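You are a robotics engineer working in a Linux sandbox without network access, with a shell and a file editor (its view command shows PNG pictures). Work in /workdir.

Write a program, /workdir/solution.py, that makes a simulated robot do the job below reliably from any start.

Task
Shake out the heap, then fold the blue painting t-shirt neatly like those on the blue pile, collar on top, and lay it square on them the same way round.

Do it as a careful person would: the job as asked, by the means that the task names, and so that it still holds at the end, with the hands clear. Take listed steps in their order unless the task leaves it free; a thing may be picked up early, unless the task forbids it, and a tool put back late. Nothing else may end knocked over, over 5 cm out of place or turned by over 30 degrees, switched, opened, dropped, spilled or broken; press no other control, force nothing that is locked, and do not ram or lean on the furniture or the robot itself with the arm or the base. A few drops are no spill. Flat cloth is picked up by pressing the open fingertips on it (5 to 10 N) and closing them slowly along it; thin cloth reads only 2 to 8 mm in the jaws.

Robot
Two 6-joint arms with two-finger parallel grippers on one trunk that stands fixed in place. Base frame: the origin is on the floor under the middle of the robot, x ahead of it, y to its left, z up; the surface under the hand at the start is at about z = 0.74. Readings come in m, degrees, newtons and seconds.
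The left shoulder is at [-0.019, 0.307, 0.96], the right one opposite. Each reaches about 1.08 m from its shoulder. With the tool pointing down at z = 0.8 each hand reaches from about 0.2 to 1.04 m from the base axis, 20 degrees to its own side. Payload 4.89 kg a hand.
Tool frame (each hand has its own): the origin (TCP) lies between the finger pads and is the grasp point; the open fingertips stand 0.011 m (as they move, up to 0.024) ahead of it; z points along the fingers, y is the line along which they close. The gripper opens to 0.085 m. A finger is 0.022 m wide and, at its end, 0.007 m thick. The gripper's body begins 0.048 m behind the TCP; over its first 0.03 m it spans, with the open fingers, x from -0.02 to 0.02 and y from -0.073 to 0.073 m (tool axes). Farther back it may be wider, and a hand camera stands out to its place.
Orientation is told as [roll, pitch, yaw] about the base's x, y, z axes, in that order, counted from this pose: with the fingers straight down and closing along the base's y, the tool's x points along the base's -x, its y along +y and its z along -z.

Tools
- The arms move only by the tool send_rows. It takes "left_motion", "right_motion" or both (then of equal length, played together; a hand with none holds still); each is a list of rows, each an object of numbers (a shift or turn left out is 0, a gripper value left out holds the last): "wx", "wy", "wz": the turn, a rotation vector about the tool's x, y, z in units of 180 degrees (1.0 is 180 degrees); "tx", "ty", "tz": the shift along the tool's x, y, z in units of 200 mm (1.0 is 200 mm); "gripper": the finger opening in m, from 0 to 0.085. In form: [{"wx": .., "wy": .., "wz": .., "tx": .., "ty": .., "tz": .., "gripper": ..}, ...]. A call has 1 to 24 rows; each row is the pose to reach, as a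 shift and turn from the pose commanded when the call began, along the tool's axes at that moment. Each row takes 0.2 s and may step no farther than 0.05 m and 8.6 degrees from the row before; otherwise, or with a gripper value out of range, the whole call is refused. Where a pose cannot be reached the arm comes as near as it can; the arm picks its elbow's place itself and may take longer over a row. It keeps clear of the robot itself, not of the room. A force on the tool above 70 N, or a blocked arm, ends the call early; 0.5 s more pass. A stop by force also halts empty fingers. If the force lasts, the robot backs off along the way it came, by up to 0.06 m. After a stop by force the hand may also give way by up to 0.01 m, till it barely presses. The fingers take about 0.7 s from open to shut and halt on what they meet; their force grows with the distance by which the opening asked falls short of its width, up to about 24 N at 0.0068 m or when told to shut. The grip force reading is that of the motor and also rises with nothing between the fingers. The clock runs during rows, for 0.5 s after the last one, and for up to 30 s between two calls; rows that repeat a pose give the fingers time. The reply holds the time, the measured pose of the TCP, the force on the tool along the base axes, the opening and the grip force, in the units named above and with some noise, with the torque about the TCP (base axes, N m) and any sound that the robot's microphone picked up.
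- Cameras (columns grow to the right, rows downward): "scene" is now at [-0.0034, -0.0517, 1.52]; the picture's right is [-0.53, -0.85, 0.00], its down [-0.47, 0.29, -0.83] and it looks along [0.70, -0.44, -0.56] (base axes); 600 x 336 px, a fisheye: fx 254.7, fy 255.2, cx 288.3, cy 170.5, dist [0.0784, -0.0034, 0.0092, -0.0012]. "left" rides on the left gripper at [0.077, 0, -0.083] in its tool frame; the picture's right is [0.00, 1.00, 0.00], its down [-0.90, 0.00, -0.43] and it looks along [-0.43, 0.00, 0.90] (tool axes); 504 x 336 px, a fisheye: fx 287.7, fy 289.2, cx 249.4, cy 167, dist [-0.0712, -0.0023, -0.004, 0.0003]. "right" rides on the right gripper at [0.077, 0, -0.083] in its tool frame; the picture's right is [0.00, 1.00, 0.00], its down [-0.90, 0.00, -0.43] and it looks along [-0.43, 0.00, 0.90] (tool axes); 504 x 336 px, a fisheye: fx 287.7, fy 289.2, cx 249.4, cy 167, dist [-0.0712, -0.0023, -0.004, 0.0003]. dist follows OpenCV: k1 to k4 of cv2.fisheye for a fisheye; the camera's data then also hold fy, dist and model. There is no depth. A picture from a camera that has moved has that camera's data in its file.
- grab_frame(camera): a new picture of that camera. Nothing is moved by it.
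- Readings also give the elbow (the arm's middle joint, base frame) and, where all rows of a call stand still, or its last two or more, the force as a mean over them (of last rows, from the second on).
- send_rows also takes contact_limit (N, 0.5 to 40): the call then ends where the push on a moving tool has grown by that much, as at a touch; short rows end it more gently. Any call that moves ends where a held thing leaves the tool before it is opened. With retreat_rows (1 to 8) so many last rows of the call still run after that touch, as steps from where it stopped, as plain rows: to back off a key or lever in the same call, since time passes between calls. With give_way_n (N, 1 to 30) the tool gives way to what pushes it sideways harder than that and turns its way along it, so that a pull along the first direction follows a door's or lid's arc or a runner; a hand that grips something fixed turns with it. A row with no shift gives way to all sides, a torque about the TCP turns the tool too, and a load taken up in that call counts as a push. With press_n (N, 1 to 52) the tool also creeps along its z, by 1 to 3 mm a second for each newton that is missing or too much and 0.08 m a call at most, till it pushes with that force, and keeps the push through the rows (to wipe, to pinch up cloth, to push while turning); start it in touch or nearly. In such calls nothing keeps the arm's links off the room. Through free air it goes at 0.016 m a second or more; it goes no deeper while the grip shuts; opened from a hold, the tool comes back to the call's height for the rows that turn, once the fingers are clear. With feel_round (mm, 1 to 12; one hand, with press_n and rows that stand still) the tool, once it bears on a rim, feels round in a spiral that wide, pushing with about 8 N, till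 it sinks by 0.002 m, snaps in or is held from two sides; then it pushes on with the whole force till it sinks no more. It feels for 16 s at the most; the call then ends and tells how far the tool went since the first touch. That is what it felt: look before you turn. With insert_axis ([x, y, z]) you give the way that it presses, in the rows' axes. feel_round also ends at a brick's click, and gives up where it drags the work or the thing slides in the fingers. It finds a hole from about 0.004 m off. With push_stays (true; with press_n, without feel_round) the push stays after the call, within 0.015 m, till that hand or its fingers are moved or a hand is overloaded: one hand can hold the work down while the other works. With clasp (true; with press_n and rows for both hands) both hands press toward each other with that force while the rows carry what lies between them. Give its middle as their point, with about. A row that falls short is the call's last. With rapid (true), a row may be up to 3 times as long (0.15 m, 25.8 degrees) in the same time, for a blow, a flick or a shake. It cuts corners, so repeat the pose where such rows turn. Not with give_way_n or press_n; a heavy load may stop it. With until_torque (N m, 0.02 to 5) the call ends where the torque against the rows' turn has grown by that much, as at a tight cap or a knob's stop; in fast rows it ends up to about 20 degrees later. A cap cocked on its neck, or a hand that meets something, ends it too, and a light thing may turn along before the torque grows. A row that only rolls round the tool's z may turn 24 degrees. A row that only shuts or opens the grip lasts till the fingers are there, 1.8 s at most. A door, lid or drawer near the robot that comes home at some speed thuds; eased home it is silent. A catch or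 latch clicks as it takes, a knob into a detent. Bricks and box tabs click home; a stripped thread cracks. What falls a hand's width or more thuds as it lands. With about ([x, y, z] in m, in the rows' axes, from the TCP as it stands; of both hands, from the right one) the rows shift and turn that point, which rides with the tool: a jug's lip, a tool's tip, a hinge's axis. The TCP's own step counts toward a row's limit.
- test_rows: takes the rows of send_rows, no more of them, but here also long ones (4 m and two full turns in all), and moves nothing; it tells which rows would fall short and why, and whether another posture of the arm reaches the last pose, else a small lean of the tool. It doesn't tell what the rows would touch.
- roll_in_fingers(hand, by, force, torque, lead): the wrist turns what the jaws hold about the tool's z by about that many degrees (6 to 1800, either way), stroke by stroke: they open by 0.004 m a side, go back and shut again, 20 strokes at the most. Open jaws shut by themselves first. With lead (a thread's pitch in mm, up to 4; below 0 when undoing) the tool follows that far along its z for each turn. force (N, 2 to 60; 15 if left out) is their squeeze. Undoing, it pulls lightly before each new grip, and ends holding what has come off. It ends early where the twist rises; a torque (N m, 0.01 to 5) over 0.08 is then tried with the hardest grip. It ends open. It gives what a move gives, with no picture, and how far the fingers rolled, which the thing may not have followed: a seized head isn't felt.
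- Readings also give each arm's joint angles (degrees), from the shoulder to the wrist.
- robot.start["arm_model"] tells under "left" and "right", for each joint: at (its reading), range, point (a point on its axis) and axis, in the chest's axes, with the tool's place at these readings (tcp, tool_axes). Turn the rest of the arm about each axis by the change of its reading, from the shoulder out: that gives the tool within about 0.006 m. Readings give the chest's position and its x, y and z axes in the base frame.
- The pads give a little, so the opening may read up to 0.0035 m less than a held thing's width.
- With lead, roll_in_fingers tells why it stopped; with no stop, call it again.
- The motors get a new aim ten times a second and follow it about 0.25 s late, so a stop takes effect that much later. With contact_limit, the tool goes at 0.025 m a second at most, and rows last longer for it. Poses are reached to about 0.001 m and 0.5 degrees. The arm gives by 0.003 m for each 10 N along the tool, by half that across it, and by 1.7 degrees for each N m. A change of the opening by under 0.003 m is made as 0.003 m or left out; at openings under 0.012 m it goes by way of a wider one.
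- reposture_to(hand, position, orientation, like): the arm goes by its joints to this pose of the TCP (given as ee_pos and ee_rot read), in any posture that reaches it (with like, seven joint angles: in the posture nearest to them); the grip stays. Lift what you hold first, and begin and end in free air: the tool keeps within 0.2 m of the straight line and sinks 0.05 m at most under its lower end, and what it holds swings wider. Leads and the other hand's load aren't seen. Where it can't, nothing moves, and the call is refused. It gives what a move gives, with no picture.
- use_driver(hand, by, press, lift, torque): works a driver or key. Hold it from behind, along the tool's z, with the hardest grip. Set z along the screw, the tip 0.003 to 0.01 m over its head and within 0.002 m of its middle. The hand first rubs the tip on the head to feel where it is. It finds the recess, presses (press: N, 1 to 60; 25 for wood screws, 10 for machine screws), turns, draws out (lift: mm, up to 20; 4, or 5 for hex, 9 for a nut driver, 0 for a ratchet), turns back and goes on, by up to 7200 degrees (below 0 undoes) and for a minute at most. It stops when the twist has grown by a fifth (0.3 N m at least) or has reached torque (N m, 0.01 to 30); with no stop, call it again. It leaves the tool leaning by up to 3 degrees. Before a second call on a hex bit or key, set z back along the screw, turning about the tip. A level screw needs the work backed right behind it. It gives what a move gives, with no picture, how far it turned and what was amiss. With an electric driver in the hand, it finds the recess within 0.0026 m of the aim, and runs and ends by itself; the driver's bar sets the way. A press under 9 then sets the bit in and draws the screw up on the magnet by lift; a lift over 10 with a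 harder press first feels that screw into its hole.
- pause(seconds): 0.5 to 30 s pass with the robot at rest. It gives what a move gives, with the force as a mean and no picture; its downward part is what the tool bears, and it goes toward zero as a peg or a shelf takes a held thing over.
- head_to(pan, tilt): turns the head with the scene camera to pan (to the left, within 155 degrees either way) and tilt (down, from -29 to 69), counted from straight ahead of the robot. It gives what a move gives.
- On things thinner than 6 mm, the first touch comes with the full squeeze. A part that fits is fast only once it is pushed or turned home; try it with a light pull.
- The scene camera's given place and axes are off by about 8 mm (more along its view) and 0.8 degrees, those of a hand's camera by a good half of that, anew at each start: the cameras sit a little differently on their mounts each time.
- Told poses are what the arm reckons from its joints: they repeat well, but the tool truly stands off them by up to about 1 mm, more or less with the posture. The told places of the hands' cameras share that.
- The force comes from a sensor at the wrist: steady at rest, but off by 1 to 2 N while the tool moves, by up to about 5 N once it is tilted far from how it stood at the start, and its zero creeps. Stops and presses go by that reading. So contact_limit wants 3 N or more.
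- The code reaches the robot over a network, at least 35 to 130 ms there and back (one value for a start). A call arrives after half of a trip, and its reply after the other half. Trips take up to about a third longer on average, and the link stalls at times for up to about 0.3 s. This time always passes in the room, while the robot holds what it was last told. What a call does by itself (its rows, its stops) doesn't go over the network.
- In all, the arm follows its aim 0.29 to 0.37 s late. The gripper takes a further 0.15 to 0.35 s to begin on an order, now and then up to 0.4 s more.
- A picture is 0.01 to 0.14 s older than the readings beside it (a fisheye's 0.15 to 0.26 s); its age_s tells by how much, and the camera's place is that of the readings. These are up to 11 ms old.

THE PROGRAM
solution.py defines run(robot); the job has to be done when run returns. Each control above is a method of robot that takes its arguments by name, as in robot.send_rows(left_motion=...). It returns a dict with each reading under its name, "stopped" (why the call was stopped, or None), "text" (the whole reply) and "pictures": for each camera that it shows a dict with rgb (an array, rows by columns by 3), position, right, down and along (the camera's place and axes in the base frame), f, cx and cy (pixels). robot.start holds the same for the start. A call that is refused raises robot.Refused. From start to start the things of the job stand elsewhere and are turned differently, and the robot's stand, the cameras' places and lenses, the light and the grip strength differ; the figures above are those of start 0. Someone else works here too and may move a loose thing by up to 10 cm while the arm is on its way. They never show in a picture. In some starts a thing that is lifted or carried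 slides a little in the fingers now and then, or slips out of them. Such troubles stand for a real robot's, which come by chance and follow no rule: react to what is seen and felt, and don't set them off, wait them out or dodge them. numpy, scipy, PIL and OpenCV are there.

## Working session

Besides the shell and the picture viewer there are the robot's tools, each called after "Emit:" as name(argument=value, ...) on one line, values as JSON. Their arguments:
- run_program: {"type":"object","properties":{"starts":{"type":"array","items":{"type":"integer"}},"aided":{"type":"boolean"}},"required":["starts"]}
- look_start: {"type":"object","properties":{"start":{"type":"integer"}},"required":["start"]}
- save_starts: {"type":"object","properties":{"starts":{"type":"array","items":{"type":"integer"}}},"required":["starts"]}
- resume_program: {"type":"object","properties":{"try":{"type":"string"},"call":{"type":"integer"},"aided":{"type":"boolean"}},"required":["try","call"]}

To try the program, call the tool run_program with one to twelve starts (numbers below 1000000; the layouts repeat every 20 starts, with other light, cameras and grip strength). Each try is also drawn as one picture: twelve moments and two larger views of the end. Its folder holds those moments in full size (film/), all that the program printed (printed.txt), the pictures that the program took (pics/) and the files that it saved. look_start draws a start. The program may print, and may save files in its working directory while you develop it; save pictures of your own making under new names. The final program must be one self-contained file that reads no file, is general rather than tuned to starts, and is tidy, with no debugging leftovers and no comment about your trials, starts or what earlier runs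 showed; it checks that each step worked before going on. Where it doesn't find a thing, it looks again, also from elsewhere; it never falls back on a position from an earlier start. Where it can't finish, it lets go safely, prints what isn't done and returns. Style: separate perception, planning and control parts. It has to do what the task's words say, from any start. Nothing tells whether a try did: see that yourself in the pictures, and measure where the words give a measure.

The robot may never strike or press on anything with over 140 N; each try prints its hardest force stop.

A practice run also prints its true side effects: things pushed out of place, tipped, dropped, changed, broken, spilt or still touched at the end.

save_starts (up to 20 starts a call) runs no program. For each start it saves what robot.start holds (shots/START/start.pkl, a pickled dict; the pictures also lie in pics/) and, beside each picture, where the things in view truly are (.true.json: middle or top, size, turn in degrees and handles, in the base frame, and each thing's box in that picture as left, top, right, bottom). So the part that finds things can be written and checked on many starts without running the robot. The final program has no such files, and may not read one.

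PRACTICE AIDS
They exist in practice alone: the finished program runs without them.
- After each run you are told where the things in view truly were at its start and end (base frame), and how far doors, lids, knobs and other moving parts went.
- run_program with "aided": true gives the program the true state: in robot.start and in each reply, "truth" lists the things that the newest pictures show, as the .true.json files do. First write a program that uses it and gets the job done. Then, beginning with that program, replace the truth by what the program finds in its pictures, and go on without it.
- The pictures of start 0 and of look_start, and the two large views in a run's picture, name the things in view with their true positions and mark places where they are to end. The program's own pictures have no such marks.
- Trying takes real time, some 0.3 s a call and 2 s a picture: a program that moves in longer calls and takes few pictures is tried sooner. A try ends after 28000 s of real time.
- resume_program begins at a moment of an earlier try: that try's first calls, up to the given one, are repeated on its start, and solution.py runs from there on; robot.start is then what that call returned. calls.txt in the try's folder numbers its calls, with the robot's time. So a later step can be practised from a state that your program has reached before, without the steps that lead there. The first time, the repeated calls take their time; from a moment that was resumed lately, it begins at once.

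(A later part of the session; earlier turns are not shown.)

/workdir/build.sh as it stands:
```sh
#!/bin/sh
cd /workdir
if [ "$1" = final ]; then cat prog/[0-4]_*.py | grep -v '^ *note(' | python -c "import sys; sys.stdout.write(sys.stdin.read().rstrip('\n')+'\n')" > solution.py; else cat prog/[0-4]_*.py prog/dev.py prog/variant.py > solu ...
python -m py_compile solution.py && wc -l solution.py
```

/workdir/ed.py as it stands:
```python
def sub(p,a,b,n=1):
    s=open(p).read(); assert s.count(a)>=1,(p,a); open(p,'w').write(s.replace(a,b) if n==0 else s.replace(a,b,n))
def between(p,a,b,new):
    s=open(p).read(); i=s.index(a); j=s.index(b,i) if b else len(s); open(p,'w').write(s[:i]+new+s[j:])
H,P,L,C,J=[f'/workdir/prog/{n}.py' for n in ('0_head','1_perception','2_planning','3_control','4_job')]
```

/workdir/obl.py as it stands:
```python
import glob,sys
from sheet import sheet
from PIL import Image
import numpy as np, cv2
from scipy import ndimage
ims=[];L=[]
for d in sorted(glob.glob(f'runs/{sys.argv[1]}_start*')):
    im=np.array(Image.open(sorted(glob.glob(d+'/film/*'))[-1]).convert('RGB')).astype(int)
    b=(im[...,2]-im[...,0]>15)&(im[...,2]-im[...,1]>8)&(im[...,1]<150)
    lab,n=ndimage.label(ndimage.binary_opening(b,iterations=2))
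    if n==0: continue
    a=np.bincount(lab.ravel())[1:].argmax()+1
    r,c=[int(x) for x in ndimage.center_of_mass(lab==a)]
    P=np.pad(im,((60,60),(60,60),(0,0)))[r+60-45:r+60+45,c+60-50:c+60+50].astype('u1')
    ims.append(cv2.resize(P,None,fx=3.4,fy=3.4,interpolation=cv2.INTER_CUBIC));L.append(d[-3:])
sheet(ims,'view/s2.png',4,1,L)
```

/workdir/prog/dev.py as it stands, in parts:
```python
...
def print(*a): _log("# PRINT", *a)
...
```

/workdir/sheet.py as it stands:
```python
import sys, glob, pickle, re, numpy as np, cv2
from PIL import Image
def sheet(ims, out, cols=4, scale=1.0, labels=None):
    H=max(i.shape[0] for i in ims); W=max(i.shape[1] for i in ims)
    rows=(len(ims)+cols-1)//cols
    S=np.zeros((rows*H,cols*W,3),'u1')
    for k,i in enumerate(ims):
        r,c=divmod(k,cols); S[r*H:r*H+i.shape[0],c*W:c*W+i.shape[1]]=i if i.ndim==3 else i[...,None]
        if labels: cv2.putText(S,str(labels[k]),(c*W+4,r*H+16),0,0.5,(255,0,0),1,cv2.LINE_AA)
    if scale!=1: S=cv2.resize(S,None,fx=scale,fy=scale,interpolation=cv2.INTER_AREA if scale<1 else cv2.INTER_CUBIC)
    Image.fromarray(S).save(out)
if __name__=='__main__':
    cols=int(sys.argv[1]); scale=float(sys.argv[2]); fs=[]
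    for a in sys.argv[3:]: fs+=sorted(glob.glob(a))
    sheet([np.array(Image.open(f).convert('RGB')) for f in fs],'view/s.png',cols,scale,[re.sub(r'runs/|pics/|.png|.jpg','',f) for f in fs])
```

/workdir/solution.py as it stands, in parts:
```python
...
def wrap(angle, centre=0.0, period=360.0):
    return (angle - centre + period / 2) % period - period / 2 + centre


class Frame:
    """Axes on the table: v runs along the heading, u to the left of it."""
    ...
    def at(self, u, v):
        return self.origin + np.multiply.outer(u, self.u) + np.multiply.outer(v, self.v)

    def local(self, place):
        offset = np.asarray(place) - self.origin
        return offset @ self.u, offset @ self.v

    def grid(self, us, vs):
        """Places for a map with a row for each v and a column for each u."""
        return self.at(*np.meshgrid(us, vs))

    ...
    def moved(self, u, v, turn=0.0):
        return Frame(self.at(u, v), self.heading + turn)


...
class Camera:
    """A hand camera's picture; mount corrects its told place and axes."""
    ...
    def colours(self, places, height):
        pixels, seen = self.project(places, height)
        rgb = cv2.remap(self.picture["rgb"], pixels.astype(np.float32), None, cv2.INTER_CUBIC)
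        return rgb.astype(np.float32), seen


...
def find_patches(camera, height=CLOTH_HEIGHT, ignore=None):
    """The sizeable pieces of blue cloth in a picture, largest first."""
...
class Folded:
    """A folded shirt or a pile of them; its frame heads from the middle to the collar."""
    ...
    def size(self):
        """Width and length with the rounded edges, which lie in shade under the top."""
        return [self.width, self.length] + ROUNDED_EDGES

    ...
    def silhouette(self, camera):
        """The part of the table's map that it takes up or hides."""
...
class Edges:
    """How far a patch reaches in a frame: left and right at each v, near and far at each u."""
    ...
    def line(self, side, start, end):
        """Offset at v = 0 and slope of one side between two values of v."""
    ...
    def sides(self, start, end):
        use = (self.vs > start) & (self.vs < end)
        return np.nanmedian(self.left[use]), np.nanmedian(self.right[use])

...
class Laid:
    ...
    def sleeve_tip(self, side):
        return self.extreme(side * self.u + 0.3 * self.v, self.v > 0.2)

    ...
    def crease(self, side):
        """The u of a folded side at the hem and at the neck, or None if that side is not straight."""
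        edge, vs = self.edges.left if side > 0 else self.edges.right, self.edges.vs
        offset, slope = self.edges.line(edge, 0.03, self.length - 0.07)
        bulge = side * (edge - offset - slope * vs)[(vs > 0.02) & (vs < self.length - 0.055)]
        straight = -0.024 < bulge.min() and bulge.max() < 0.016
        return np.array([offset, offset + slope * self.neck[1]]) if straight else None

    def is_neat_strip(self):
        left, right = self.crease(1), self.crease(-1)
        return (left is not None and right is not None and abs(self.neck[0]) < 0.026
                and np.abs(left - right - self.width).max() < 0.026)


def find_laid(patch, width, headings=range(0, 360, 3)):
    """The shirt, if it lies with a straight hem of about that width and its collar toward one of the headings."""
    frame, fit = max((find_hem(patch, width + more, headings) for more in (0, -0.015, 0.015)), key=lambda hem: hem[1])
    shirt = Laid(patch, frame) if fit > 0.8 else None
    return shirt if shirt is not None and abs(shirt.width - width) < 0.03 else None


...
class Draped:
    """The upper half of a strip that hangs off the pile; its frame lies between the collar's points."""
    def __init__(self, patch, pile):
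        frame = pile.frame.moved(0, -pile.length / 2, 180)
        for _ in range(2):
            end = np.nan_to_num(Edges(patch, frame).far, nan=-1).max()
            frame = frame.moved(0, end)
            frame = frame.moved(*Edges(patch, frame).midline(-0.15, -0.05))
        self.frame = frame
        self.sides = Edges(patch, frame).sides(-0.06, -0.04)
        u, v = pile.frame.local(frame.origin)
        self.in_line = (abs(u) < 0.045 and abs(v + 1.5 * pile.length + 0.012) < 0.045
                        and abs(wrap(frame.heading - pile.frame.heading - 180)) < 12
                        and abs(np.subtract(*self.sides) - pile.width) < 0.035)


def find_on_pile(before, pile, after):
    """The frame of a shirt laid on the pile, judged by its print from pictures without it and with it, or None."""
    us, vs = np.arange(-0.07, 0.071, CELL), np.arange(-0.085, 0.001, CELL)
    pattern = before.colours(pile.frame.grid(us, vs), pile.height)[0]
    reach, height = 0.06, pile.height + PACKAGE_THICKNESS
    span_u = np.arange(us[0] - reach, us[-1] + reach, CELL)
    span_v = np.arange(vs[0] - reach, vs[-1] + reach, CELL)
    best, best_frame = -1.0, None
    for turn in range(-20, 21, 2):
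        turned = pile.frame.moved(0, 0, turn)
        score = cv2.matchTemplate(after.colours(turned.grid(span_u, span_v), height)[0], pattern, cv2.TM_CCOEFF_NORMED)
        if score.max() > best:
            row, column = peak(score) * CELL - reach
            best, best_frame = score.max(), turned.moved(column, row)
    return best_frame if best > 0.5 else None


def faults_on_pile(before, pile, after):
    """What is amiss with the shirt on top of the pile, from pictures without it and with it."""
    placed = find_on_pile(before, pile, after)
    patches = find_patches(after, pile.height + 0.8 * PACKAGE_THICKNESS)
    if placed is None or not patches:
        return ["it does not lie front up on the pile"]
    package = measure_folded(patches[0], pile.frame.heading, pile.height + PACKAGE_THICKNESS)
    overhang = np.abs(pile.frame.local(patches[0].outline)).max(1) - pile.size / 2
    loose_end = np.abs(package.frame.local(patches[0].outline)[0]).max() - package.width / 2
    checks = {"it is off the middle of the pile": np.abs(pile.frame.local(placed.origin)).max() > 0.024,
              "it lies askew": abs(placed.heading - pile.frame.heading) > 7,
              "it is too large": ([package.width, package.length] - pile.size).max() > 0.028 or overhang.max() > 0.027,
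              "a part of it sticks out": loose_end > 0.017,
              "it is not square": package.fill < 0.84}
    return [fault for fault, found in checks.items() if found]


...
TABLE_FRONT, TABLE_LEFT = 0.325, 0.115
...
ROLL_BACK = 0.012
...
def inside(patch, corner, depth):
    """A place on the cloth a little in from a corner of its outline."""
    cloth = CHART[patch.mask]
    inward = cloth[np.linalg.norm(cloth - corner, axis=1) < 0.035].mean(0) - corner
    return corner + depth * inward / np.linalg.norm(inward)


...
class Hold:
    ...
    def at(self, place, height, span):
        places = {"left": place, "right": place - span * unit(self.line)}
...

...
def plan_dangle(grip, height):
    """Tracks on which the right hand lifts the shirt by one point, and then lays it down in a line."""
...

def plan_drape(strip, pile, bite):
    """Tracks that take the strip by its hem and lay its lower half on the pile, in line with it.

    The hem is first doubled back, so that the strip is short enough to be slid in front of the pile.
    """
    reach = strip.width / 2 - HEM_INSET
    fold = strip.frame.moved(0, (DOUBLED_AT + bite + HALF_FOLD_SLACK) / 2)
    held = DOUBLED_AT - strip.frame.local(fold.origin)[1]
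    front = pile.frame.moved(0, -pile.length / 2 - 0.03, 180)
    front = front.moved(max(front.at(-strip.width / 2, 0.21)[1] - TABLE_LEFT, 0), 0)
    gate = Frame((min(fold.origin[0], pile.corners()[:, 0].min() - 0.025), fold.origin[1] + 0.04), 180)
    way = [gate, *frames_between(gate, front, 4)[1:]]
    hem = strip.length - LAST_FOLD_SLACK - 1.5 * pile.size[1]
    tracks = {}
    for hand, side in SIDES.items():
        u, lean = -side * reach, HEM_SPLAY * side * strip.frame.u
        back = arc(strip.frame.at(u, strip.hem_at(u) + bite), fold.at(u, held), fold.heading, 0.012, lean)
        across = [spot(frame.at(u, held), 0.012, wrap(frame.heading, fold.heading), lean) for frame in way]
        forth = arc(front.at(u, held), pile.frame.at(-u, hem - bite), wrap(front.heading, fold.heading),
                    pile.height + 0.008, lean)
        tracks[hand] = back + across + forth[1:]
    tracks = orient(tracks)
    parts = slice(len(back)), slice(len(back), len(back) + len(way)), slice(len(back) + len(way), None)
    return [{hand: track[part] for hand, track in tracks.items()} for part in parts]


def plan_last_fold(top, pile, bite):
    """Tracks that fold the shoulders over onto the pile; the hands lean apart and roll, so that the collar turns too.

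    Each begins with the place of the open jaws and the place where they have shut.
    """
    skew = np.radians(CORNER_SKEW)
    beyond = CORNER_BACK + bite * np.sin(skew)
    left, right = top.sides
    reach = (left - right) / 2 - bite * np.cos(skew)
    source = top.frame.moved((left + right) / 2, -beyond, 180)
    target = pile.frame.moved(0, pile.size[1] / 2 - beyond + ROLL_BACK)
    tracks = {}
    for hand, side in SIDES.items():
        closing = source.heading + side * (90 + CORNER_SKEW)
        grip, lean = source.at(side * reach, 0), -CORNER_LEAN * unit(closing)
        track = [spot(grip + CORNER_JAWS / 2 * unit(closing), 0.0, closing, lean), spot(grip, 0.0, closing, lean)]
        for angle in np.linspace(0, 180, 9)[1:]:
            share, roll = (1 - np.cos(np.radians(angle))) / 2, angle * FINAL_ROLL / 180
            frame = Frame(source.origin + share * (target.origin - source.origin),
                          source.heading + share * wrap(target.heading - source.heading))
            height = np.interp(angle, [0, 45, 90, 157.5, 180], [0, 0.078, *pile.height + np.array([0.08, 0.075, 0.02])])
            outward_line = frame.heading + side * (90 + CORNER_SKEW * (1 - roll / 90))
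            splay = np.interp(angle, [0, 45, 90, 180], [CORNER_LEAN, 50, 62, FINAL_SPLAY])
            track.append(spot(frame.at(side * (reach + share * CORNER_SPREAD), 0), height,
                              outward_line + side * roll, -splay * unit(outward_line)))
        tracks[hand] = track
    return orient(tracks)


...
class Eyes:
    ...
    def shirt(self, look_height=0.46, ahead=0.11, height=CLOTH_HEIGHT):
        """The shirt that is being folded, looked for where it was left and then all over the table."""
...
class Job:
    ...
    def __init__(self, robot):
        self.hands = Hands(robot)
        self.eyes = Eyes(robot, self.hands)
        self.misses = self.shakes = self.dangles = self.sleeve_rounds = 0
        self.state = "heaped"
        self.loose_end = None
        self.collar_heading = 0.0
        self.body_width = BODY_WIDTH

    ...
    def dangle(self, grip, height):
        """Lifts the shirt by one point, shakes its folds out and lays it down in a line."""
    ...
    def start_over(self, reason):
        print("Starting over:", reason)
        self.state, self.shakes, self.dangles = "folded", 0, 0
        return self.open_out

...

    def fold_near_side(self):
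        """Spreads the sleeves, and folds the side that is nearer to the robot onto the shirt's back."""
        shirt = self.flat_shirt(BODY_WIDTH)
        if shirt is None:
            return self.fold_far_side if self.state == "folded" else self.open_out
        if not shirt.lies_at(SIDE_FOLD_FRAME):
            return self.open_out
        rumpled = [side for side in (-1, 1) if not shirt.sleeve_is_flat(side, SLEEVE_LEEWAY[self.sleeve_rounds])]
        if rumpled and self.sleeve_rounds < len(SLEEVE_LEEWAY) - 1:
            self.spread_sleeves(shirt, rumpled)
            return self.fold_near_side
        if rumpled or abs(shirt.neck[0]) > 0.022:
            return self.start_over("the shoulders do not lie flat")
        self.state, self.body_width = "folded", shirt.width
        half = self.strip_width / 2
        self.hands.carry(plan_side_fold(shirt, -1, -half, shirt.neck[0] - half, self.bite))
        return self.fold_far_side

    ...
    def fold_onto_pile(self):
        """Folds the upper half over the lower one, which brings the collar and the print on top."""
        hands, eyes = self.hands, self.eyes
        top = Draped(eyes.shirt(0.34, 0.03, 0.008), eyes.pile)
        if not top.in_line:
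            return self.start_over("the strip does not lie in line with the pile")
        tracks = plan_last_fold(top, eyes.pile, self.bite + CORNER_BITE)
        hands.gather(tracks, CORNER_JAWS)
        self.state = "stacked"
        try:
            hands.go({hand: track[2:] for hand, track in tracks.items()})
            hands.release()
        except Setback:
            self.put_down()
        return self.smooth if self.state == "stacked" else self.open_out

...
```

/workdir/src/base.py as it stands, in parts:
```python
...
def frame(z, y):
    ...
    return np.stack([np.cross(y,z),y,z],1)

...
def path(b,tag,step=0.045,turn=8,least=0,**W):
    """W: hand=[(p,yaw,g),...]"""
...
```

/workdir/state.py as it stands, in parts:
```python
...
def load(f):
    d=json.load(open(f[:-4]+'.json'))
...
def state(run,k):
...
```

```bash
cd /workdir && cat > d804.py <<'EOF'
import numpy as np, cv2, sys
import solution as S
from state import load, state
from sheet import sheet
ims=[];L=[]
for k,ns in ((804,(98,108,111,327,336)),(800,(125,134)),(816,(106,))):
  m,p=state('030',k)
  d=f'runs/030_start{k}/pics/'
  for n in ns:
    c=S.Camera(load(d+f'{n:03d}_right.png'),m)
    pile=S.Folded(S.Frame(p.frame.origin,p.frame.heading),p.width,p.length,p.height,p.fill)
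    pa=S.find_patches(c,0.004,pile.silhouette(c))[0]
    sh=S.find_laid(pa,S.BODY_WIDTH,np.arange(-110,-50,3)) or S.find_laid(pa,0.245,np.arange(-110,-50,3))
    fr=sh.frame
    gu=np.arange(0.28,-0.28,-0.0015); gv=np.arange(0.48,-0.02,-0.0015)
    im=c.colours(fr.grid(gu,gv),0.004)[0]
    im=(im*1.15).clip(0,255).astype(np.uint8).copy()
    u,v=fr.local(pa.outline); im[((0.48-v)/0.0015).astype(int).clip(0,len(gv)-1),((0.28-u)/0.0015).astype(int).clip(0,len(gu)-1)]=(255,0,0)
    ims.append(im);L.append(f'{k} {n}')
    if k==804 and n==108:
        edge,vs=sh.edges.right,sh.edges.vs; o,sl=sh.edges.line(edge,0.03,sh.length-0.07)
        print([(round(a,3),round(-(b-o-sl*a),3)) for a,b in zip(vs[110:320:5],edge[110:320:5])])
sheet(ims,'view/s2.png',4,1,L)
EOF
python d804.py
```

```text
[(np.float64(0.02), np.float64(-0.039)), (np.float64(0.03), np.float64(-0.009)), (np.float64(0.04), np.float64(-0.009)), (np.float64(0.05), np.float64(-0.006)), (np.float64(0.06), np.float64(-0.006)), (np.float64(0.07), np.float64(-0.005)), (np.float64(0.08), np.float64(-0.003)), (np.float64(0.09), np.float64(-0.001)), (np.float64(0.1), np.float64(-0.0)), (np.float64(0.11), np.float64(-0.0)), (np.float64(0.12), np.float64(0.0)), (np.float64(0.13), np.float64(0.001)), (np.float64(0.14), np.float64(0.001)), (np.float64(0.15), np.float64(0.001)), (np.float64(0.16), np.float64(0.002)), (np.float64(0.17), np.float64(0.002)), (np.float64(0.18), np.float64(0.004)), (np.float64(0.19), np.float64(0.003)), (np.float64(0.2), np.float64(0.003)), (np.float64(0.21), np.float64(0.003)), (np.float64(0.22), np.float64(0.002)), (np.float64(0.23), np.float64(0.002)), (np.float64(0.24), np.float64(0.001)), (np.float64(0.25), np.float64(-0.001)), (np.float64(0.26), np.float64(-0.001)), (np.float64(0.27), np.float64(-0.0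)), (np.float64(0.28), np.float64(-0.002)), (np.float64(0.29), np.float64(-0.002)), (np.float64(0.3), np.float64(-0.001)), (np.float64(0.31), np.float64(-0.001)), (np.float64(0.32), np.float64(-0.001)), (np.float64(0.33), np.float64(-0.0)), (np.float64(0.34), np.float64(0.0)), (np.float64(0.35), np.float64(0.0)), (np.float64(0.36), np.float64(0.003)), (np.float64(0.37), np.float64(0.001)), (np.float64(0.38), np.float64(0.001)), (np.float64(0.39), np.float64(0.002)), (np.float64(0.4), np.float64(0.0)), (np.float64(0.41), np.float64(0.001)), (np.float64(0.42), np.float64(-0.003)), (np.float64(0.43), np.float64(-0.023))]
```

View /workdir/view/s2.png

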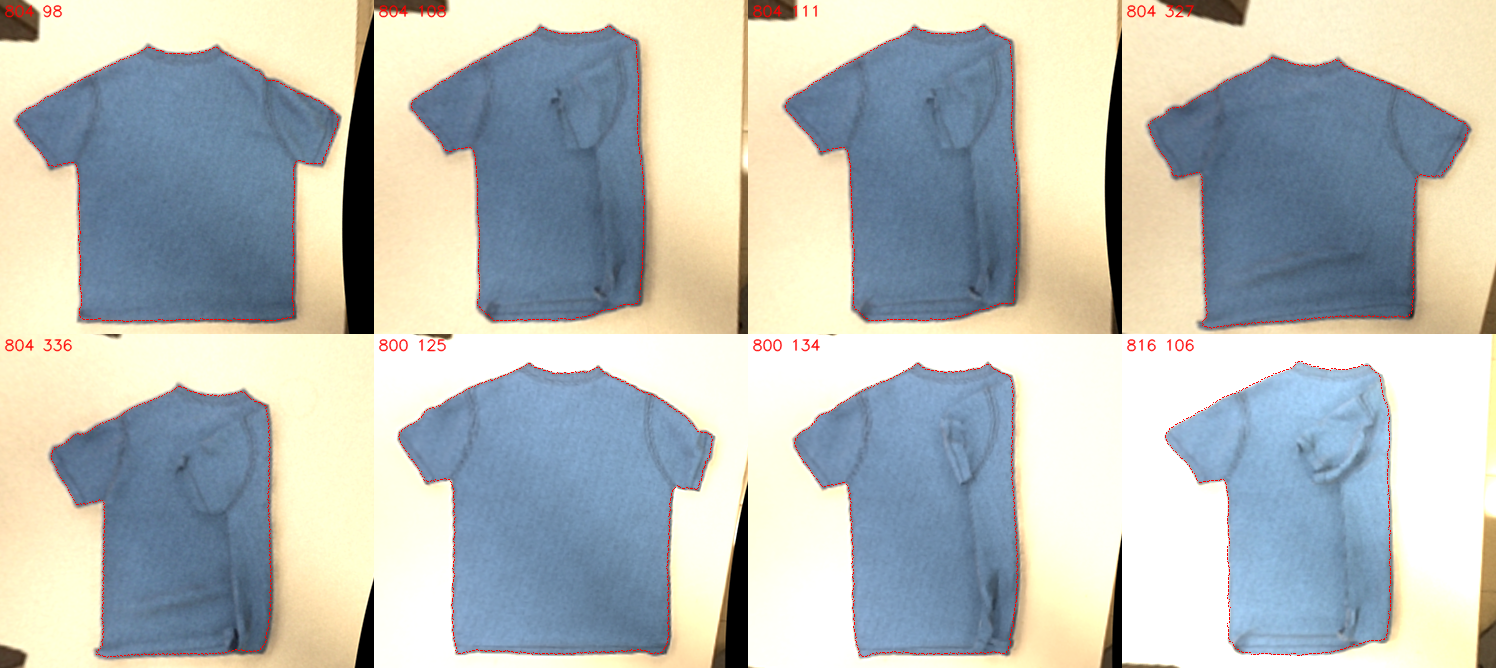

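```bash
cd /workdir && cp -r prog old/prog_030 && cp solution.py old/solution_030.py && cat > e31.py <<'EOF'
from ed import *
sub(P,"[(vs > 0.02) & (vs < self.length - 0.055)]","[(vs > 0.045) & (vs < self.length - 0.06)]")
sub(P,"np.abs(left - right - self.width).max() < 0.026)","np.abs(left - right - self.width).max() < 0.032)")
between(P,"        self.frame = frame\n        self.sides = Edges(patch, frame).sides(-0.06, -0.04)","def find_on_pile",'''        self.frame = frame
        self.sides = Edges(patch, frame).sides(-0.06, -0.04)

    def is_in_line(self, pile, sidestep):
        u, v = pile.frame.local(self.frame.origin)
        return (abs(u + sidestep) < 0.045 and abs(v + 1.5 * pile.length + 0.012) < 0.045
                and abs(wrap(self.frame.heading - pile.frame.heading - 180)) < 14
                and abs(np.subtract(*self.sides) - pile.width) < 0.035)


''')
sub(P,"abs(placed.heading - pile.frame.heading) > 7,","abs(placed.heading - pile.frame.heading) > 11,")
sub(L,"def plan_drape(strip, pile, bite):",'''def sidestep(pile):
    """How far to the right of the pile's line a strip in front of it has to lie to stay on the table."""
    return max(pile.frame.at(pile.width / 2, -pile.length / 2 - 0.24)[1] - TABLE_LEFT, 0)


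def seat(pile):
    """The frame on the pile for the hem and the collar; they make up for a fold that a sidestep draws aside."""
    return pile.frame.moved(sidestep(pile) / 5, 0)


def plan_drape(strip, pile, bite):''')
sub(L,'''    front = pile.frame.moved(0, -pile.length / 2 - 0.03, 180)
    front = front.moved(max(front.at(-strip.width / 2, 0.21)[1] - TABLE_LEFT, 0), 0)
''','''    front = pile.frame.moved(-sidestep(pile), -pile.length / 2 - 0.03, 180)
''')
sub(L,"pile.frame.at(-u, hem - bite)","seat(pile).at(-u, hem - bite)")
sub(L,"target = pile.frame.moved(0, pile.size[1] / 2 - beyond + ROLL_BACK)","target = seat(pile).moved(0, pile.size[1] / 2 - beyond + ROLL_BACK)")
sub(J,"        if not top.in_line:","        if not top.is_in_line(eyes.pile, sidestep(eyes.pile)):")
sub(J,"self.misses = self.shakes = self.dangles = self.sleeve_rounds = 0","self.misses = self.shakes = self.dangles = self.sleeve_rounds = self.restarts = 0")
sub(J,'''        self.state, self.shakes, self.dangles = "folded", 0, 0
''','''        self.state, self.shakes, self.dangles, self.restarts = "folded", 0, 0, self.restarts + 1
''')
sub(J,'''            return self.start_over("the shoulders do not lie flat")
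''','''            return self.free_shoulders(shirt, rumpled)
''')
sub(J,'''    def fold_near_side(self):''','''    def free_shoulders(self, shirt, rumpled):
        """Starts over; every other time, the shirt is first hung up by a sleeve that will not lie flat."""
        step = self.start_over("the shoulders do not lie flat")
        if rumpled and self.restarts % 2 == 0:
            self.dangle(inside(shirt.patch, shirt.frame.at(*shirt.sleeve_tip(rumpled[0])), 0.02), 0.002)
        return step

    def fold_near_side(self):''')
EOF
python e31.py && ./build.sh final && diff old/solution_030.py solution.py; python -m pyflakes solution.py; awk 'length>120' solution.py
cat > t31.py <<'EOF'
import numpy as np, sys, glob
sys.path.insert(0,'old'); import solution_030 as O
import solution as S
from state import load, state
def go(M,k,strip_pic,drape_pic):
    m,p=state('030',k); d=f'runs/030_start{k}/pics/'
    pile=M.Folded(M.Frame(p.frame.origin,p.frame.heading),p.width,p.length,p.height,p.fill)
    c=M.Camera(load(d+f'{strip_pic}_right.png'),m); pa=M.find_patches(c,0.004,pile.silhouette(c))[0]
    st=M.find_laid(pa,pile.size[0]-M.SETTLING,182+np.arange(-81,82,3))
    a=M.plan_drape(st,pile,0.016)
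    c=M.Camera(load(d+f'{drape_pic}_right.png'),m); top=M.Draped(M.find_patches(c,0.008,pile.silhouette(c))[0],pile)
    b=M.plan_last_fold(top,pile,0.022)
    if M is S: print(k,'neat',st.is_neat_strip(),'in line',top.is_in_line(pile,S.sidestep(pile)),'sidestep',S.sidestep(pile))
    return np.vstack([t[h] for t in (*a,b) for h in t])
for a in ((817,132,145),(817,350,362),(800,162,174),(808,158,171),(804,354,365)):
    print('   largest change of any spot',np.abs(go(S,*a)-go(O,*a)).max(0).round(4))
m,p=state('030',804); pile=S.Folded(S.Frame(p.frame.origin,p.frame.heading),p.width,p.length,p.height,p.fill)
c=S.Camera(load('runs/030_start804/pics/108_right.png'),m); sh=S.find_laid(S.find_patches(c,0.004,pile.silhouette(c))[0],0.243,-82+np.arange(-81,82,3)); print('804 crease',sh.crease(-1))
m,p=state('030',817); pile=S.Folded(S.Frame(p.frame.origin,p.frame.heading),p.width,p.length,p.height,p.fill)
for n in (481,558,660):
    c=S.Camera(load(f'runs/030_start817/pics/{n}_right.png'),m); sh=S.find_laid(S.find_patches(c,0.004,pile.silhouette(c))[0],0.315,-82+np.arange(-81,82,3))
    if sh:
        for side in (1,-1):
            g=S.inside(sh.patch,sh.frame.at(*sh.sleeve_tip(side)),0.02); S.plan_dangle(g,0.002); print(n,side,g.round(3))
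EOF
python t31.py
```

```text
1433 solution.py
371c371
<         bulge = side * (edge - offset - slope * vs)[(vs > 0.02) & (vs < self.length - 0.055)]
---
>         bulge = side * (edge - offset - slope * vs)[(vs > 0.045) & (vs < self.length - 0.06)]
378c378
<                 and np.abs(left - right - self.width).max() < 0.026)
---
>                 and np.abs(left - right - self.width).max() < 0.032)
422,425c422,427
<         u, v = pile.frame.local(frame.origin)
<         self.in_line = (abs(u) < 0.045 and abs(v + 1.5 * pile.length + 0.012) < 0.045
<                         and abs(wrap(frame.heading - pile.frame.heading - 180)) < 12
<                         and abs(np.subtract(*self.sides) - pile.width) < 0.035)
---
> 
>     def is_in_line(self, pile, sidestep):
>         u, v = pile.frame.local(self.frame.origin)
>         return (abs(u + sidestep) < 0.045 and abs(v + 1.5 * pile.length + 0.012) < 0.045
>                 and abs(wrap(self.frame.heading - pile.frame.heading - 180)) < 14
>                 and abs(np.subtract(*self.sides) - pile.width) < 0.035)
455c457
<               "it lies askew": abs(placed.heading - pile.frame.heading) > 7,
---
>               "it lies askew": abs(placed.heading - pile.frame.heading) > 11,
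816a819,828
> def sidestep(pile):
>     """How far to the right of the pile's line a strip in front of it has to lie to stay on the table."""
>     return max(pile.frame.at(pile.width / 2, -pile.length / 2 - 0.24)[1] - TABLE_LEFT, 0)
> 
> 
> def seat(pile):
>     """The frame on the pile for the hem and the collar; they make up for a fold that a sidestep draws aside."""
>     return pile.frame.moved(sidestep(pile) / 5, 0)
> 
> 
825,826c837
<     front = pile.frame.moved(0, -pile.length / 2 - 0.03, 180)
<     front = front.moved(max(front.at(-strip.width / 2, 0.21)[1] - TABLE_LEFT, 0), 0)
---
>     front = pile.frame.moved(-sidestep(pile), -pile.length / 2 - 0.03, 180)
835c846
<         forth = arc(front.at(u, held), pile.frame.at(-u, hem - bite), wrap(front.heading, fold.heading),
---
>         forth = arc(front.at(u, held), seat(pile).at(-u, hem - bite), wrap(front.heading, fold.heading),
853c864
<     target = pile.frame.moved(0, pile.size[1] / 2 - beyond + ROLL_BACK)
---
>     target = seat(pile).moved(0, pile.size[1] / 2 - beyond + ROLL_BACK)
1165c1176
<         self.misses = self.shakes = self.dangles = self.sleeve_rounds = 0
---
>         self.misses = self.shakes = self.dangles = self.sleeve_rounds = self.restarts = 0
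1283c1294
<         self.state, self.shakes, self.dangles = "folded", 0, 0
---
>         self.state, self.shakes, self.dangles, self.restarts = "folded", 0, 0, self.restarts + 1
1296a1308,1314
>     def free_shoulders(self, shirt, rumpled):
>         """Starts over; every other time, the shirt is first hung up by a sleeve that will not lie flat."""
>         step = self.start_over("the shoulders do not lie flat")
>         if rumpled and self.restarts % 2 == 0:
>             self.dangle(inside(shirt.patch, shirt.frame.at(*shirt.sleeve_tip(rumpled[0])), 0.02), 0.002)
>         return step
> 
1309c1327
<             return self.start_over("the shoulders do not lie flat")
---
>             return self.free_shoulders(shirt, rumpled)
1353c1371
<         if not top.in_line:
---
>         if not top.is_in_line(eyes.pile, sidestep(eyes.pile)):
817 neat True in line True sidestep 0.04949635993245004
   largest change of any spot [0.0035 0.0093 0.0006 0.     0.     0.    ]
817 neat True in line True sidestep 0.04949635993245004
   largest change of any spot [0.0035 0.0093 0.0006 0.     0.     0.    ]
800 neat True in line True sidestep 0
   largest change of any spot [0. 0. 0. 0. 0. 0.]
808 neat True in line True sidestep 0
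   largest change of any spot [0. 0. 0. 0. 0. 0.]
804 neat True in line True sidestep 0
   largest change of any spot [0. 0. 0. 0. 0. 0.]
804 crease [-0.13158824 -0.11088235]
481 1 [ 0.794 -0.582]
481 -1 [ 0.471 -0.675]
558 1 [ 0.727 -0.583]
558 -1 [ 0.415 -0.692]
660 1 [ 0.817 -0.596]
660 -1 [ 0.519 -0.701]
python3.13: No module named pyflakes
```

```bash
cd /workdir && python - <<'EOF'
from ed import *
sub(P,"def is_in_line(self, pile, sidestep):\n","def is_in_line(self, pile, aside):\n        \"\"\"Whether it lies straight behind the pile's fold, at about that far to the right of the pile's line.\"\"\"\n")
sub(P,"abs(u + sidestep) < 0.045","abs(u + aside) < 0.045")
EOF
./build.sh final && awk 'length>120' solution.py; grep -n 'note(' solution.py; python t31.py | head -4; cp solution.py old/solution_031.py
```

```text
1434 solution.py
817 neat True in line True sidestep 0.04949635993245004
   largest change of any spot [0.0035 0.0093 0.0006 0.     0.     0.    ]
817 neat True in line True sidestep 0.04949635993245004
   largest change of any spot [0.0035 0.0093 0.0006 0.     0.     0.    ]
```

Emit:
run_program(starts=[901,903,904,907,910,911,912,913,916,917,918,919])

```text
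start 901: the program ran to its end; ended at 272 s after 133 calls; force stops 0; side effects: none; picture: runs/031_start901/film.png
truly, at the start (base frame, m): blue painting t-shirt middle [0.592, -0.39, 0.772], its own corners (two of the hem, then the upper outer ends) [[0.671, -0.384, 0.741], [0.599, -0.393, 0.741], [0.543, -0.291, 0.741], [0.647, -0.466, 0.741]], the middle of its top edge [0.508, -0.366, 0.745], 20% lying open; folded blue t-shirt middle [0.811, -0.124, 0.771], turned -88.0 degrees
truly, at the end (base frame, m): blue painting t-shirt middle [0.795, -0.124, 0.793], its own corners (two of the hem, then the upper outer ends) [[0.875, -0.104, 0.791], [0.879, -0.125, 0.793], [0.812, -0.11, 0.797], [0.832, -0.163, 0.798]], the middle of its top edge [0.909, -0.122, 0.783], 29% lying open; folded blue t-shirt middle [0.811, -0.124, 0.771], turned -88.0 degrees; folded blue t-shirt middle [0.821, -0.119, 0.75], turned -90.0 degrees; light switch rocker middle [1.084, -0.05, 1.193], turned to 7.0 degrees (shut -7.0, open 7.0)
truly, parts that move: light switch rocker turns from -7 (shut) to 7 (open) degrees: 7 at the start, 7 to 7 on the way, 7 at the end; door lever turns from 0 (shut) to 40 (open) degrees: -0 at the start, -0 to -0 on the way, -0 at the end

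start 903: the program ran to its end; ended at 300 s after 151 calls; force stops 0; side effects: none; picture: runs/031_start903/film.png
truly, at the start (base frame, m): blue painting t-shirt middle [0.592, -0.39, 0.772], its own corners (two of the hem, then the upper outer ends) [[0.671, -0.384, 0.741], [0.599, -0.393, 0.741], [0.543, -0.291, 0.741], [0.647, -0.466, 0.741]], the middle of its top edge [0.508, -0.366, 0.745], 20% lying open; folded blue t-shirt middle [0.728, -0.118, 0.771], turned -80.0 degrees; folded blue t-shirt middle [0.739, -0.106, 0.75], turned -83.0 degrees
truly, at the end (base frame, m): blue painting t-shirt middle [0.714, -0.119, 0.793], its own corners (two of the hem, then the upper outer ends) [[0.795, -0.086, 0.792], [0.792, -0.121, 0.794], [0.731, -0.111, 0.792], [0.738, -0.135, 0.803]], the middle of its top edge [0.823, -0.101, 0.783], 29% lying open; folded blue t-shirt middle [0.728, -0.118, 0.771], turned -80.0 degrees; folded blue t-shirt middle [0.739, -0.106, 0.75], turned -83.0 degrees; light switch rocker middle [1.084, -0.05, 1.193], turned to 7.0 degrees (shut -7.0, open 7.0)
truly, parts that move: light switch rocker turns from -7 (shut) to 7 (open) degrees: 7 at the start, 7 to 7 on the way, 7 at the end

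start 904: the program ran to its end; ended at 265 s after 134 calls; force stops 0; side effects: none; picture: runs/031_start904/film.png
truly, at the start (base frame, m): blue painting t-shirt middle [0.598, -0.369, 0.772], its own corners (two of the hem, then the upper outer ends) [[0.519, -0.376, 0.741], [0.591, -0.367, 0.741], [0.647, -0.468, 0.741], [0.543, -0.294, 0.741]], the middle of its top edge [0.682, -0.394, 0.745], 20% lying open; folded blue t-shirt middle [0.663, -0.058, 0.771], turned -105.0 degrees; folded blue t-shirt middle [0.672, -0.058, 0.75], turned -108.0 degrees
truly, at the end (base frame, m): blue painting t-shirt middle [0.655, -0.048, 0.794], its own corners (two of the hem, then the upper outer ends) [[0.738, -0.071, 0.786], [0.721, -0.102, 0.785], [0.629, -0.046, 0.787], [0.678, -0.099, 0.803]], the middle of its top edge [0.77, -0.072, 0.783], 27% lying open; folded blue t-shirt middle [0.663, -0.058, 0.771], turned -105.0 degrees; folded blue t-shirt middle [0.672, -0.058, 0.75], turned -108.0 degrees

start 907: the program ran to its end; ended at 289 s after 144 calls; force stops 0; side effects: none; picture: runs/031_start907/film.png
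truly, at the start (base frame, m): blue painting t-shirt middle [0.592, -0.39, 0.772], its own corners (two of the hem, then the upper outer ends) [[0.671, -0.384, 0.741], [0.599, -0.393, 0.741], [0.543, -0.291, 0.741], [0.647, -0.466, 0.741]], the middle of its top edge [0.508, -0.366, 0.745], 20% lying open; folded blue t-shirt middle [0.706, -0.058, 0.771], turned -87.0 degrees; folded blue t-shirt middle [0.716, -0.053, 0.75], turned -90.0 degrees
truly, at the end (base frame, m): blue painting t-shirt middle [0.697, -0.055, 0.794], its own corners (two of the hem, then the upper outer ends) [[0.793, -0.027, 0.797], [0.79, -0.06, 0.792], [0.703, -0.025, 0.794], [0.733, -0.039, 0.797]], the middle of its top edge [0.805, -0.055, 0.786], 26% lying open; folded blue t-shirt middle [0.706, -0.058, 0.771], turned -87.0 degrees; folded blue t-shirt middle [0.716, -0.053, 0.75], turned -90.0 degrees
truly, parts that move: door lever turns from 0 (shut) to 40 (open) degrees: -0 at the start, -0 to -0 on the way, -0 at the end; light switch rocker turns from -7 (shut) to 7 (open) degrees: 7 at the start, 7 to 7 on the way, 7 at the end

start 910: the program ran to its end; ended at 302 s after 153 calls; force stops 0; side effects: none; picture: runs/031_start910/film.png
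truly, at the start (base frame, m): blue painting t-shirt middle [0.592, -0.39, 0.772], its own corners (two of the hem, then the upper outer ends) [[0.671, -0.384, 0.741], [0.599, -0.393, 0.741], [0.543, -0.291, 0.741], [0.647, -0.466, 0.741]], the middle of its top edge [0.508, -0.366, 0.745], 20% lying open; folded blue t-shirt middle [0.681, -0.061, 0.771], turned -109.0 degrees; folded blue t-shirt middle [0.691, -0.059, 0.75], turned -111.0 degrees
truly, at the end (base frame, m): blue painting t-shirt middle [0.666, -0.053, 0.794], its own corners (two of the hem, then the upper outer ends) [[0.748, -0.064, 0.793], [0.739, -0.102, 0.79], [0.664, -0.062, 0.791], [0.663, -0.076, 0.802]], the middle of its top edge [0.779, -0.085, 0.783], 29% lying open; folded blue t-shirt middle [0.681, -0.061, 0.771], turned -109.0 degrees; folded blue t-shirt middle [0.691, -0.059, 0.75], turned -111.0 degrees
Trying again: the cloth is not in the fingers

start 911: the program ran to its end; ended at 261 s after 131 calls; force stops 0; side effects: none; picture: runs/031_start911/film.png
truly, at the start (base frame, m): blue painting t-shirt middle [0.598, -0.369, 0.772], its own corners (two of the hem, then the upper outer ends) [[0.519, -0.376, 0.741], [0.591, -0.367, 0.741], [0.647, -0.468, 0.741], [0.543, -0.294, 0.741]], the middle of its top edge [0.682, -0.394, 0.745], 20% lying open; folded blue t-shirt middle [0.662, -0.036, 0.771], turned -95.0 degrees; folded blue t-shirt middle [0.672, -0.038, 0.75], turned -98.0 degrees
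truly, at the end (base frame, m): blue painting t-shirt middle [0.648, -0.029, 0.793], its own corners (two of the hem, then the upper outer ends) [[0.724, -0.034, 0.791], [0.731, -0.053, 0.793], [0.642, -0.029, 0.787], [0.677, -0.058, 0.806]], the middle of its top edge [0.765, -0.045, 0.783], 29% lying open; folded blue t-shirt middle [0.662, -0.036, 0.771], turned -95.0 degrees; folded blue t-shirt middle [0.672, -0.038, 0.75], turned -98.0 degrees

start 912: the program ran to its end; ended at 288 s after 145 calls; force stops 0; side effects: none; picture: runs/031_start912/film.png
truly, at the start (base frame, m): blue painting t-shirt middle [0.592, -0.39, 0.772], its own corners (two of the hem, then the upper outer ends) [[0.671, -0.384, 0.741], [0.599, -0.393, 0.741], [0.543, -0.291, 0.741], [0.647, -0.466, 0.741]], the middle of its top edge [0.508, -0.366, 0.745], 20% lying open
truly, at the end (base frame, m): blue painting t-shirt middle [0.77, -0.108, 0.793], its own corners (two of the hem, then the upper outer ends) [[0.837, -0.045, 0.797], [0.854, -0.08, 0.791], [0.774, -0.085, 0.792], [0.782, -0.098, 0.805]], the middle of its top edge [0.869, -0.06, 0.783], 29% lying open; folded blue t-shirt middle [0.783, -0.106, 0.771], turned -62.0 degrees; folded blue t-shirt middle [0.79, -0.102, 0.75], turned -64.0 degrees; light switch rocker middle [1.084, -0.05, 1.193], turned to 7.0 degrees (shut -7.0, open 7.0)
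truly, parts that move: light switch rocker turns from -7 (shut) to 7 (open) degrees: 7 at the start, 7 to 7 on the way, 7 at the end; door lever turns from 0 (shut) to 40 (open) degrees: -0 at the start, -0 to -0 on the way, -0 at the end

start 913: the program ran to its end; ended at 298 s after 144 calls; force stops 0; side effects: none; picture: runs/031_start913/film.png
truly, at the start (base frame, m): blue painting t-shirt middle [0.598, -0.369, 0.772], its own corners (two of the hem, then the upper outer ends) [[0.519, -0.376, 0.741], [0.591, -0.367, 0.741], [0.647, -0.468, 0.741], [0.543, -0.294, 0.741]], the middle of its top edge [0.682, -0.394, 0.745], 20% lying open; folded blue t-shirt middle [0.655, -0.052, 0.771], turned -97.0 degrees; folded blue t-shirt middle [0.664, -0.056, 0.75], turned -100.0 degrees
truly, at the end (base frame, m): blue painting t-shirt middle [0.647, -0.048, 0.793], its own corners (two of the hem, then the upper outer ends) [[0.702, -0.062, 0.789], [0.724, -0.091, 0.787], [0.642, -0.037, 0.789], [0.673, -0.082, 0.797]], the middle of its top edge [0.755, -0.057, 0.783], 28% lying open; folded blue t-shirt middle [0.655, -0.052, 0.771], turned -97.0 degrees; folded blue t-shirt middle [0.664, -0.056, 0.75], turned -100.0 degrees

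start 916: the program ran to its end; ended at 319 s after 155 calls; force stops 0; side effects: none; picture: runs/031_start916/film.png
truly, at the start (base frame, m): blue painting t-shirt middle [0.598, -0.369, 0.772], its own corners (two of the hem, then the upper outer ends) [[0.519, -0.376, 0.741], [0.591, -0.367, 0.741], [0.647, -0.468, 0.741], [0.543, -0.294, 0.741]], the middle of its top edge [0.682, -0.394, 0.745], 20% lying open; folded blue t-shirt middle [0.781, -0.004, 0.771], turned -91.0 degrees; folded blue t-shirt middle [0.791, -0.001, 0.75], turned -93.0 degrees
truly, at the end (base frame, m): blue painting t-shirt middle [0.766, -0.002, 0.794], its own corners (two of the hem, then the upper outer ends) [[0.839, 0.005, 0.788], [0.83, -0.016, 0.788], [0.788, 0.026, 0.794], [0.793, -0.037, 0.804]], the middle of its top edge [0.882, -0.009, 0.783], 28% lying open; folded blue t-shirt middle [0.781, -0.004, 0.771], turned -91.0 degrees; folded blue t-shirt middle [0.791, -0.001, 0.75], turned -93.0 degrees; light switch rocker middle [1.084, -0.05, 1.193], turned to 7.0 degrees (shut -7.0, open 7.0)
truly, parts that move: light switch rocker turns from -7 (shut) to 7 (open) degrees: 7 at the start, 7 to 7 on the way, 7 at the end; door lever turns from 0 (shut) to 40 (open) degrees: -0 at the start, -0 to -0 on the way, -0 at the end
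Trying again: the cloth is not in the fingers

start 917: the program ran to its end; ended at 288 s after 142 calls; force stops 0; side effects: none; picture: runs/031_start917/film.png
truly, at the start (base frame, m): blue painting t-shirt middle [0.592, -0.39, 0.772], its own corners (two of the hem, then the upper outer ends) [[0.671, -0.384, 0.741], [0.599, -0.393, 0.741], [0.543, -0.291, 0.741], [0.647, -0.466, 0.741]], the middle of its top edge [0.508, -0.366, 0.745], 20% lying open; folded blue t-shirt middle [0.679, -0.044, 0.771], turned -111.0 degrees; folded blue t-shirt middle [0.688, -0.04, 0.75], turned -114.0 degrees
truly, at the end (base frame, m): blue painting t-shirt middle [0.67, -0.038, 0.794], its own corners (two of the hem, then the upper outer ends) [[0.754, -0.056, 0.791], [0.746, -0.081, 0.791], [0.676, -0.038, 0.792], [0.704, -0.001, 0.796]], the middle of its top edge [0.777, -0.07, 0.783], 28% lying open; folded blue t-shirt middle [0.679, -0.044, 0.771], turned -111.0 degrees; folded blue t-shirt middle [0.688, -0.04, 0.75], turned -114.0 degrees
truly, parts that move: door lever turns from 0 (shut) to 40 (open) degrees: -0 at the start, -0 to -0 on the way, -0 at the end; light switch rocker turns from -7 (shut) to 7 (open) degrees: 7 at the start, 7 to 7 on the way, 7 at the end

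start 918: the program ran to its end; ended at 260 s after 116 calls; force stops 0; side effects: none; picture: runs/031_start918/film.png
truly, at the start (base frame, m): blue painting t-shirt middle [0.598, -0.369, 0.772], its own corners (two of the hem, then the upper outer ends) [[0.519, -0.376, 0.741], [0.591, -0.367, 0.741], [0.647, -0.468, 0.741], [0.543, -0.294, 0.741]], the middle of its top edge [0.682, -0.394, 0.745], 20% lying open; folded blue t-shirt middle [0.695, -0.127, 0.771], turned -79.0 degrees; folded blue t-shirt middle [0.706, -0.115, 0.75], turned -81.0 degrees
truly, at the end (base frame, m): blue painting t-shirt middle [0.685, -0.126, 0.794], its own corners (two of the hem, then the upper outer ends) [[0.752, -0.119, 0.788], [0.765, -0.126, 0.791], [0.695, -0.097, 0.796], [0.697, -0.137, 0.802]], the middle of its top edge [0.787, -0.115, 0.783], 27% lying open; folded blue t-shirt middle [0.695, -0.127, 0.771], turned -79.0 degrees; folded blue t-shirt middle [0.706, -0.115, 0.75], turned -81.0 degrees

start 919: the program ran to its end; ended at 268 s after 132 calls; force stops 0; side effects: none; picture: runs/031_start919/film.png
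truly, at the start (base frame, m): blue painting t-shirt middle [0.598, -0.369, 0.772], its own corners (two of the hem, then the upper outer ends) [[0.519, -0.376, 0.741], [0.591, -0.367, 0.741], [0.647, -0.468, 0.741], [0.543, -0.294, 0.741]], the middle of its top edge [0.682, -0.394, 0.745], 20% lying open; folded blue t-shirt middle [0.769, -0.134, 0.771], turned -76.0 degrees; folded blue t-shirt middle [0.779, -0.121, 0.75], turned -78.0 degrees
truly, at the end (base frame, m): blue painting t-shirt middle [0.755, -0.133, 0.793], its own corners (two of the hem, then the upper outer ends) [[0.835, -0.108, 0.788], [0.847, -0.131, 0.793], [0.744, -0.131, 0.788], [0.788, -0.143, 0.8]], the middle of its top edge [0.868, -0.112, 0.783], 29% lying open; folded blue t-shirt middle [0.769, -0.133, 0.771], turned -76.0 degrees; folded blue t-shirt middle [0.779, -0.121, 0.75], turned -78.0 degrees; light switch rocker middle [1.084, -0.05, 1.193], turned to 7.0 degrees (shut -7.0, open 7.0)
truly, parts that move: light switch rocker turns from -7 (shut) to 7 (open) degrees: 7 at the start, 7 to 7 on the way, 7 at the end
```

```bash
cd /workdir && python fin.py 031 && python obl.py 031; for s in 910 916; do echo == $s; ls runs/031_start$s/pics | grep _right.png | cut -c1-3 | tr '\n' ' '; echo; done
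```

```text
901 pile 0.186 x 0.228 package 0.188 x 0.222 edges vs pile L +0.005 R -0.001 far -0.005 near +0.001 sticks out 0.005 print off +0.000 +0.005 turn +2 fill 0.95
903 pile 0.186 x 0.228 package 0.188 x 0.222 edges vs pile L +0.008 R +0.000 far -0.005 near +0.001 sticks out 0.006 print off +0.004 +0.004 turn +2 fill 0.96
904 pile 0.186 x 0.228 package 0.188 x 0.224 edges vs pile L +0.008 R -0.000 far +0.001 near -0.009 sticks out 0.005 print off +0.016 +0.004 turn +2 fill 0.89
907 pile 0.184 x 0.224 package 0.174 x 0.216 edges vs pile L -0.002 R -0.006 far -0.000 near -0.010 sticks out 0.003 print off +0.002 +0.003 turn +2 fill 0.91
910 pile 0.186 x 0.228 package 0.192 x 0.226 edges vs pile L +0.010 R +0.003 far -0.005 near +0.001 sticks out 0.005 print off +0.016 +0.006 turn +2 fill 0.94
911 pile 0.186 x 0.228 package 0.188 x 0.230 edges vs pile L +0.009 R -0.005 far -0.002 near +0.002 sticks out 0.004 print off +0.004 +0.001 turn +0 fill 0.95
912 pile 0.188 x 0.228 package 0.188 x 0.224 edges vs pile L +0.006 R +0.005 far -0.005 near -0.002 sticks out 0.007 print off +0.002 +0.003 turn +0 fill 0.95
913 pile 0.186 x 0.230 package 0.196 x 0.222 edges vs pile L +0.008 R +0.002 far +0.000 near -0.008 sticks out 0.002 print off +0.013 +0.002 turn +0 fill 0.89
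916 pile 0.186 x 0.226 package 0.188 x 0.224 edges vs pile L +0.000 R +0.001 far -0.006 near -0.001 sticks out 0.002 print off +0.000 -0.002 turn -2 fill 0.93
917 pile 0.186 x 0.228 package 0.186 x 0.222 edges vs pile L +0.006 R +0.001 far +0.000 near -0.005 sticks out 0.005 print off +0.004 +0.005 turn +6 fill 0.96
918 pile 0.186 x 0.228 package 0.190 x 0.214 edges vs pile L +0.004 R +0.001 far -0.002 near -0.013 sticks out 0.002 print off -0.002 -0.001 turn -2 fill 0.90
919 pile 0.188 x 0.228 package 0.190 x 0.222 edges vs pile L +0.007 R +0.004 far -0.007 near -0.000 sticks out 0.006 print off +0.002 -0.001 turn +0 fill 0.95
== 910
000 002 011 013 016 018 020 023 025 056 058 078 085 102 118 127 137 147 155 157 170 180 188 
== 916
000 002 004 014 017 019 021 024 026 028 056 059 078 086 103 120 130 140 148 150 158 171 182 190 
```

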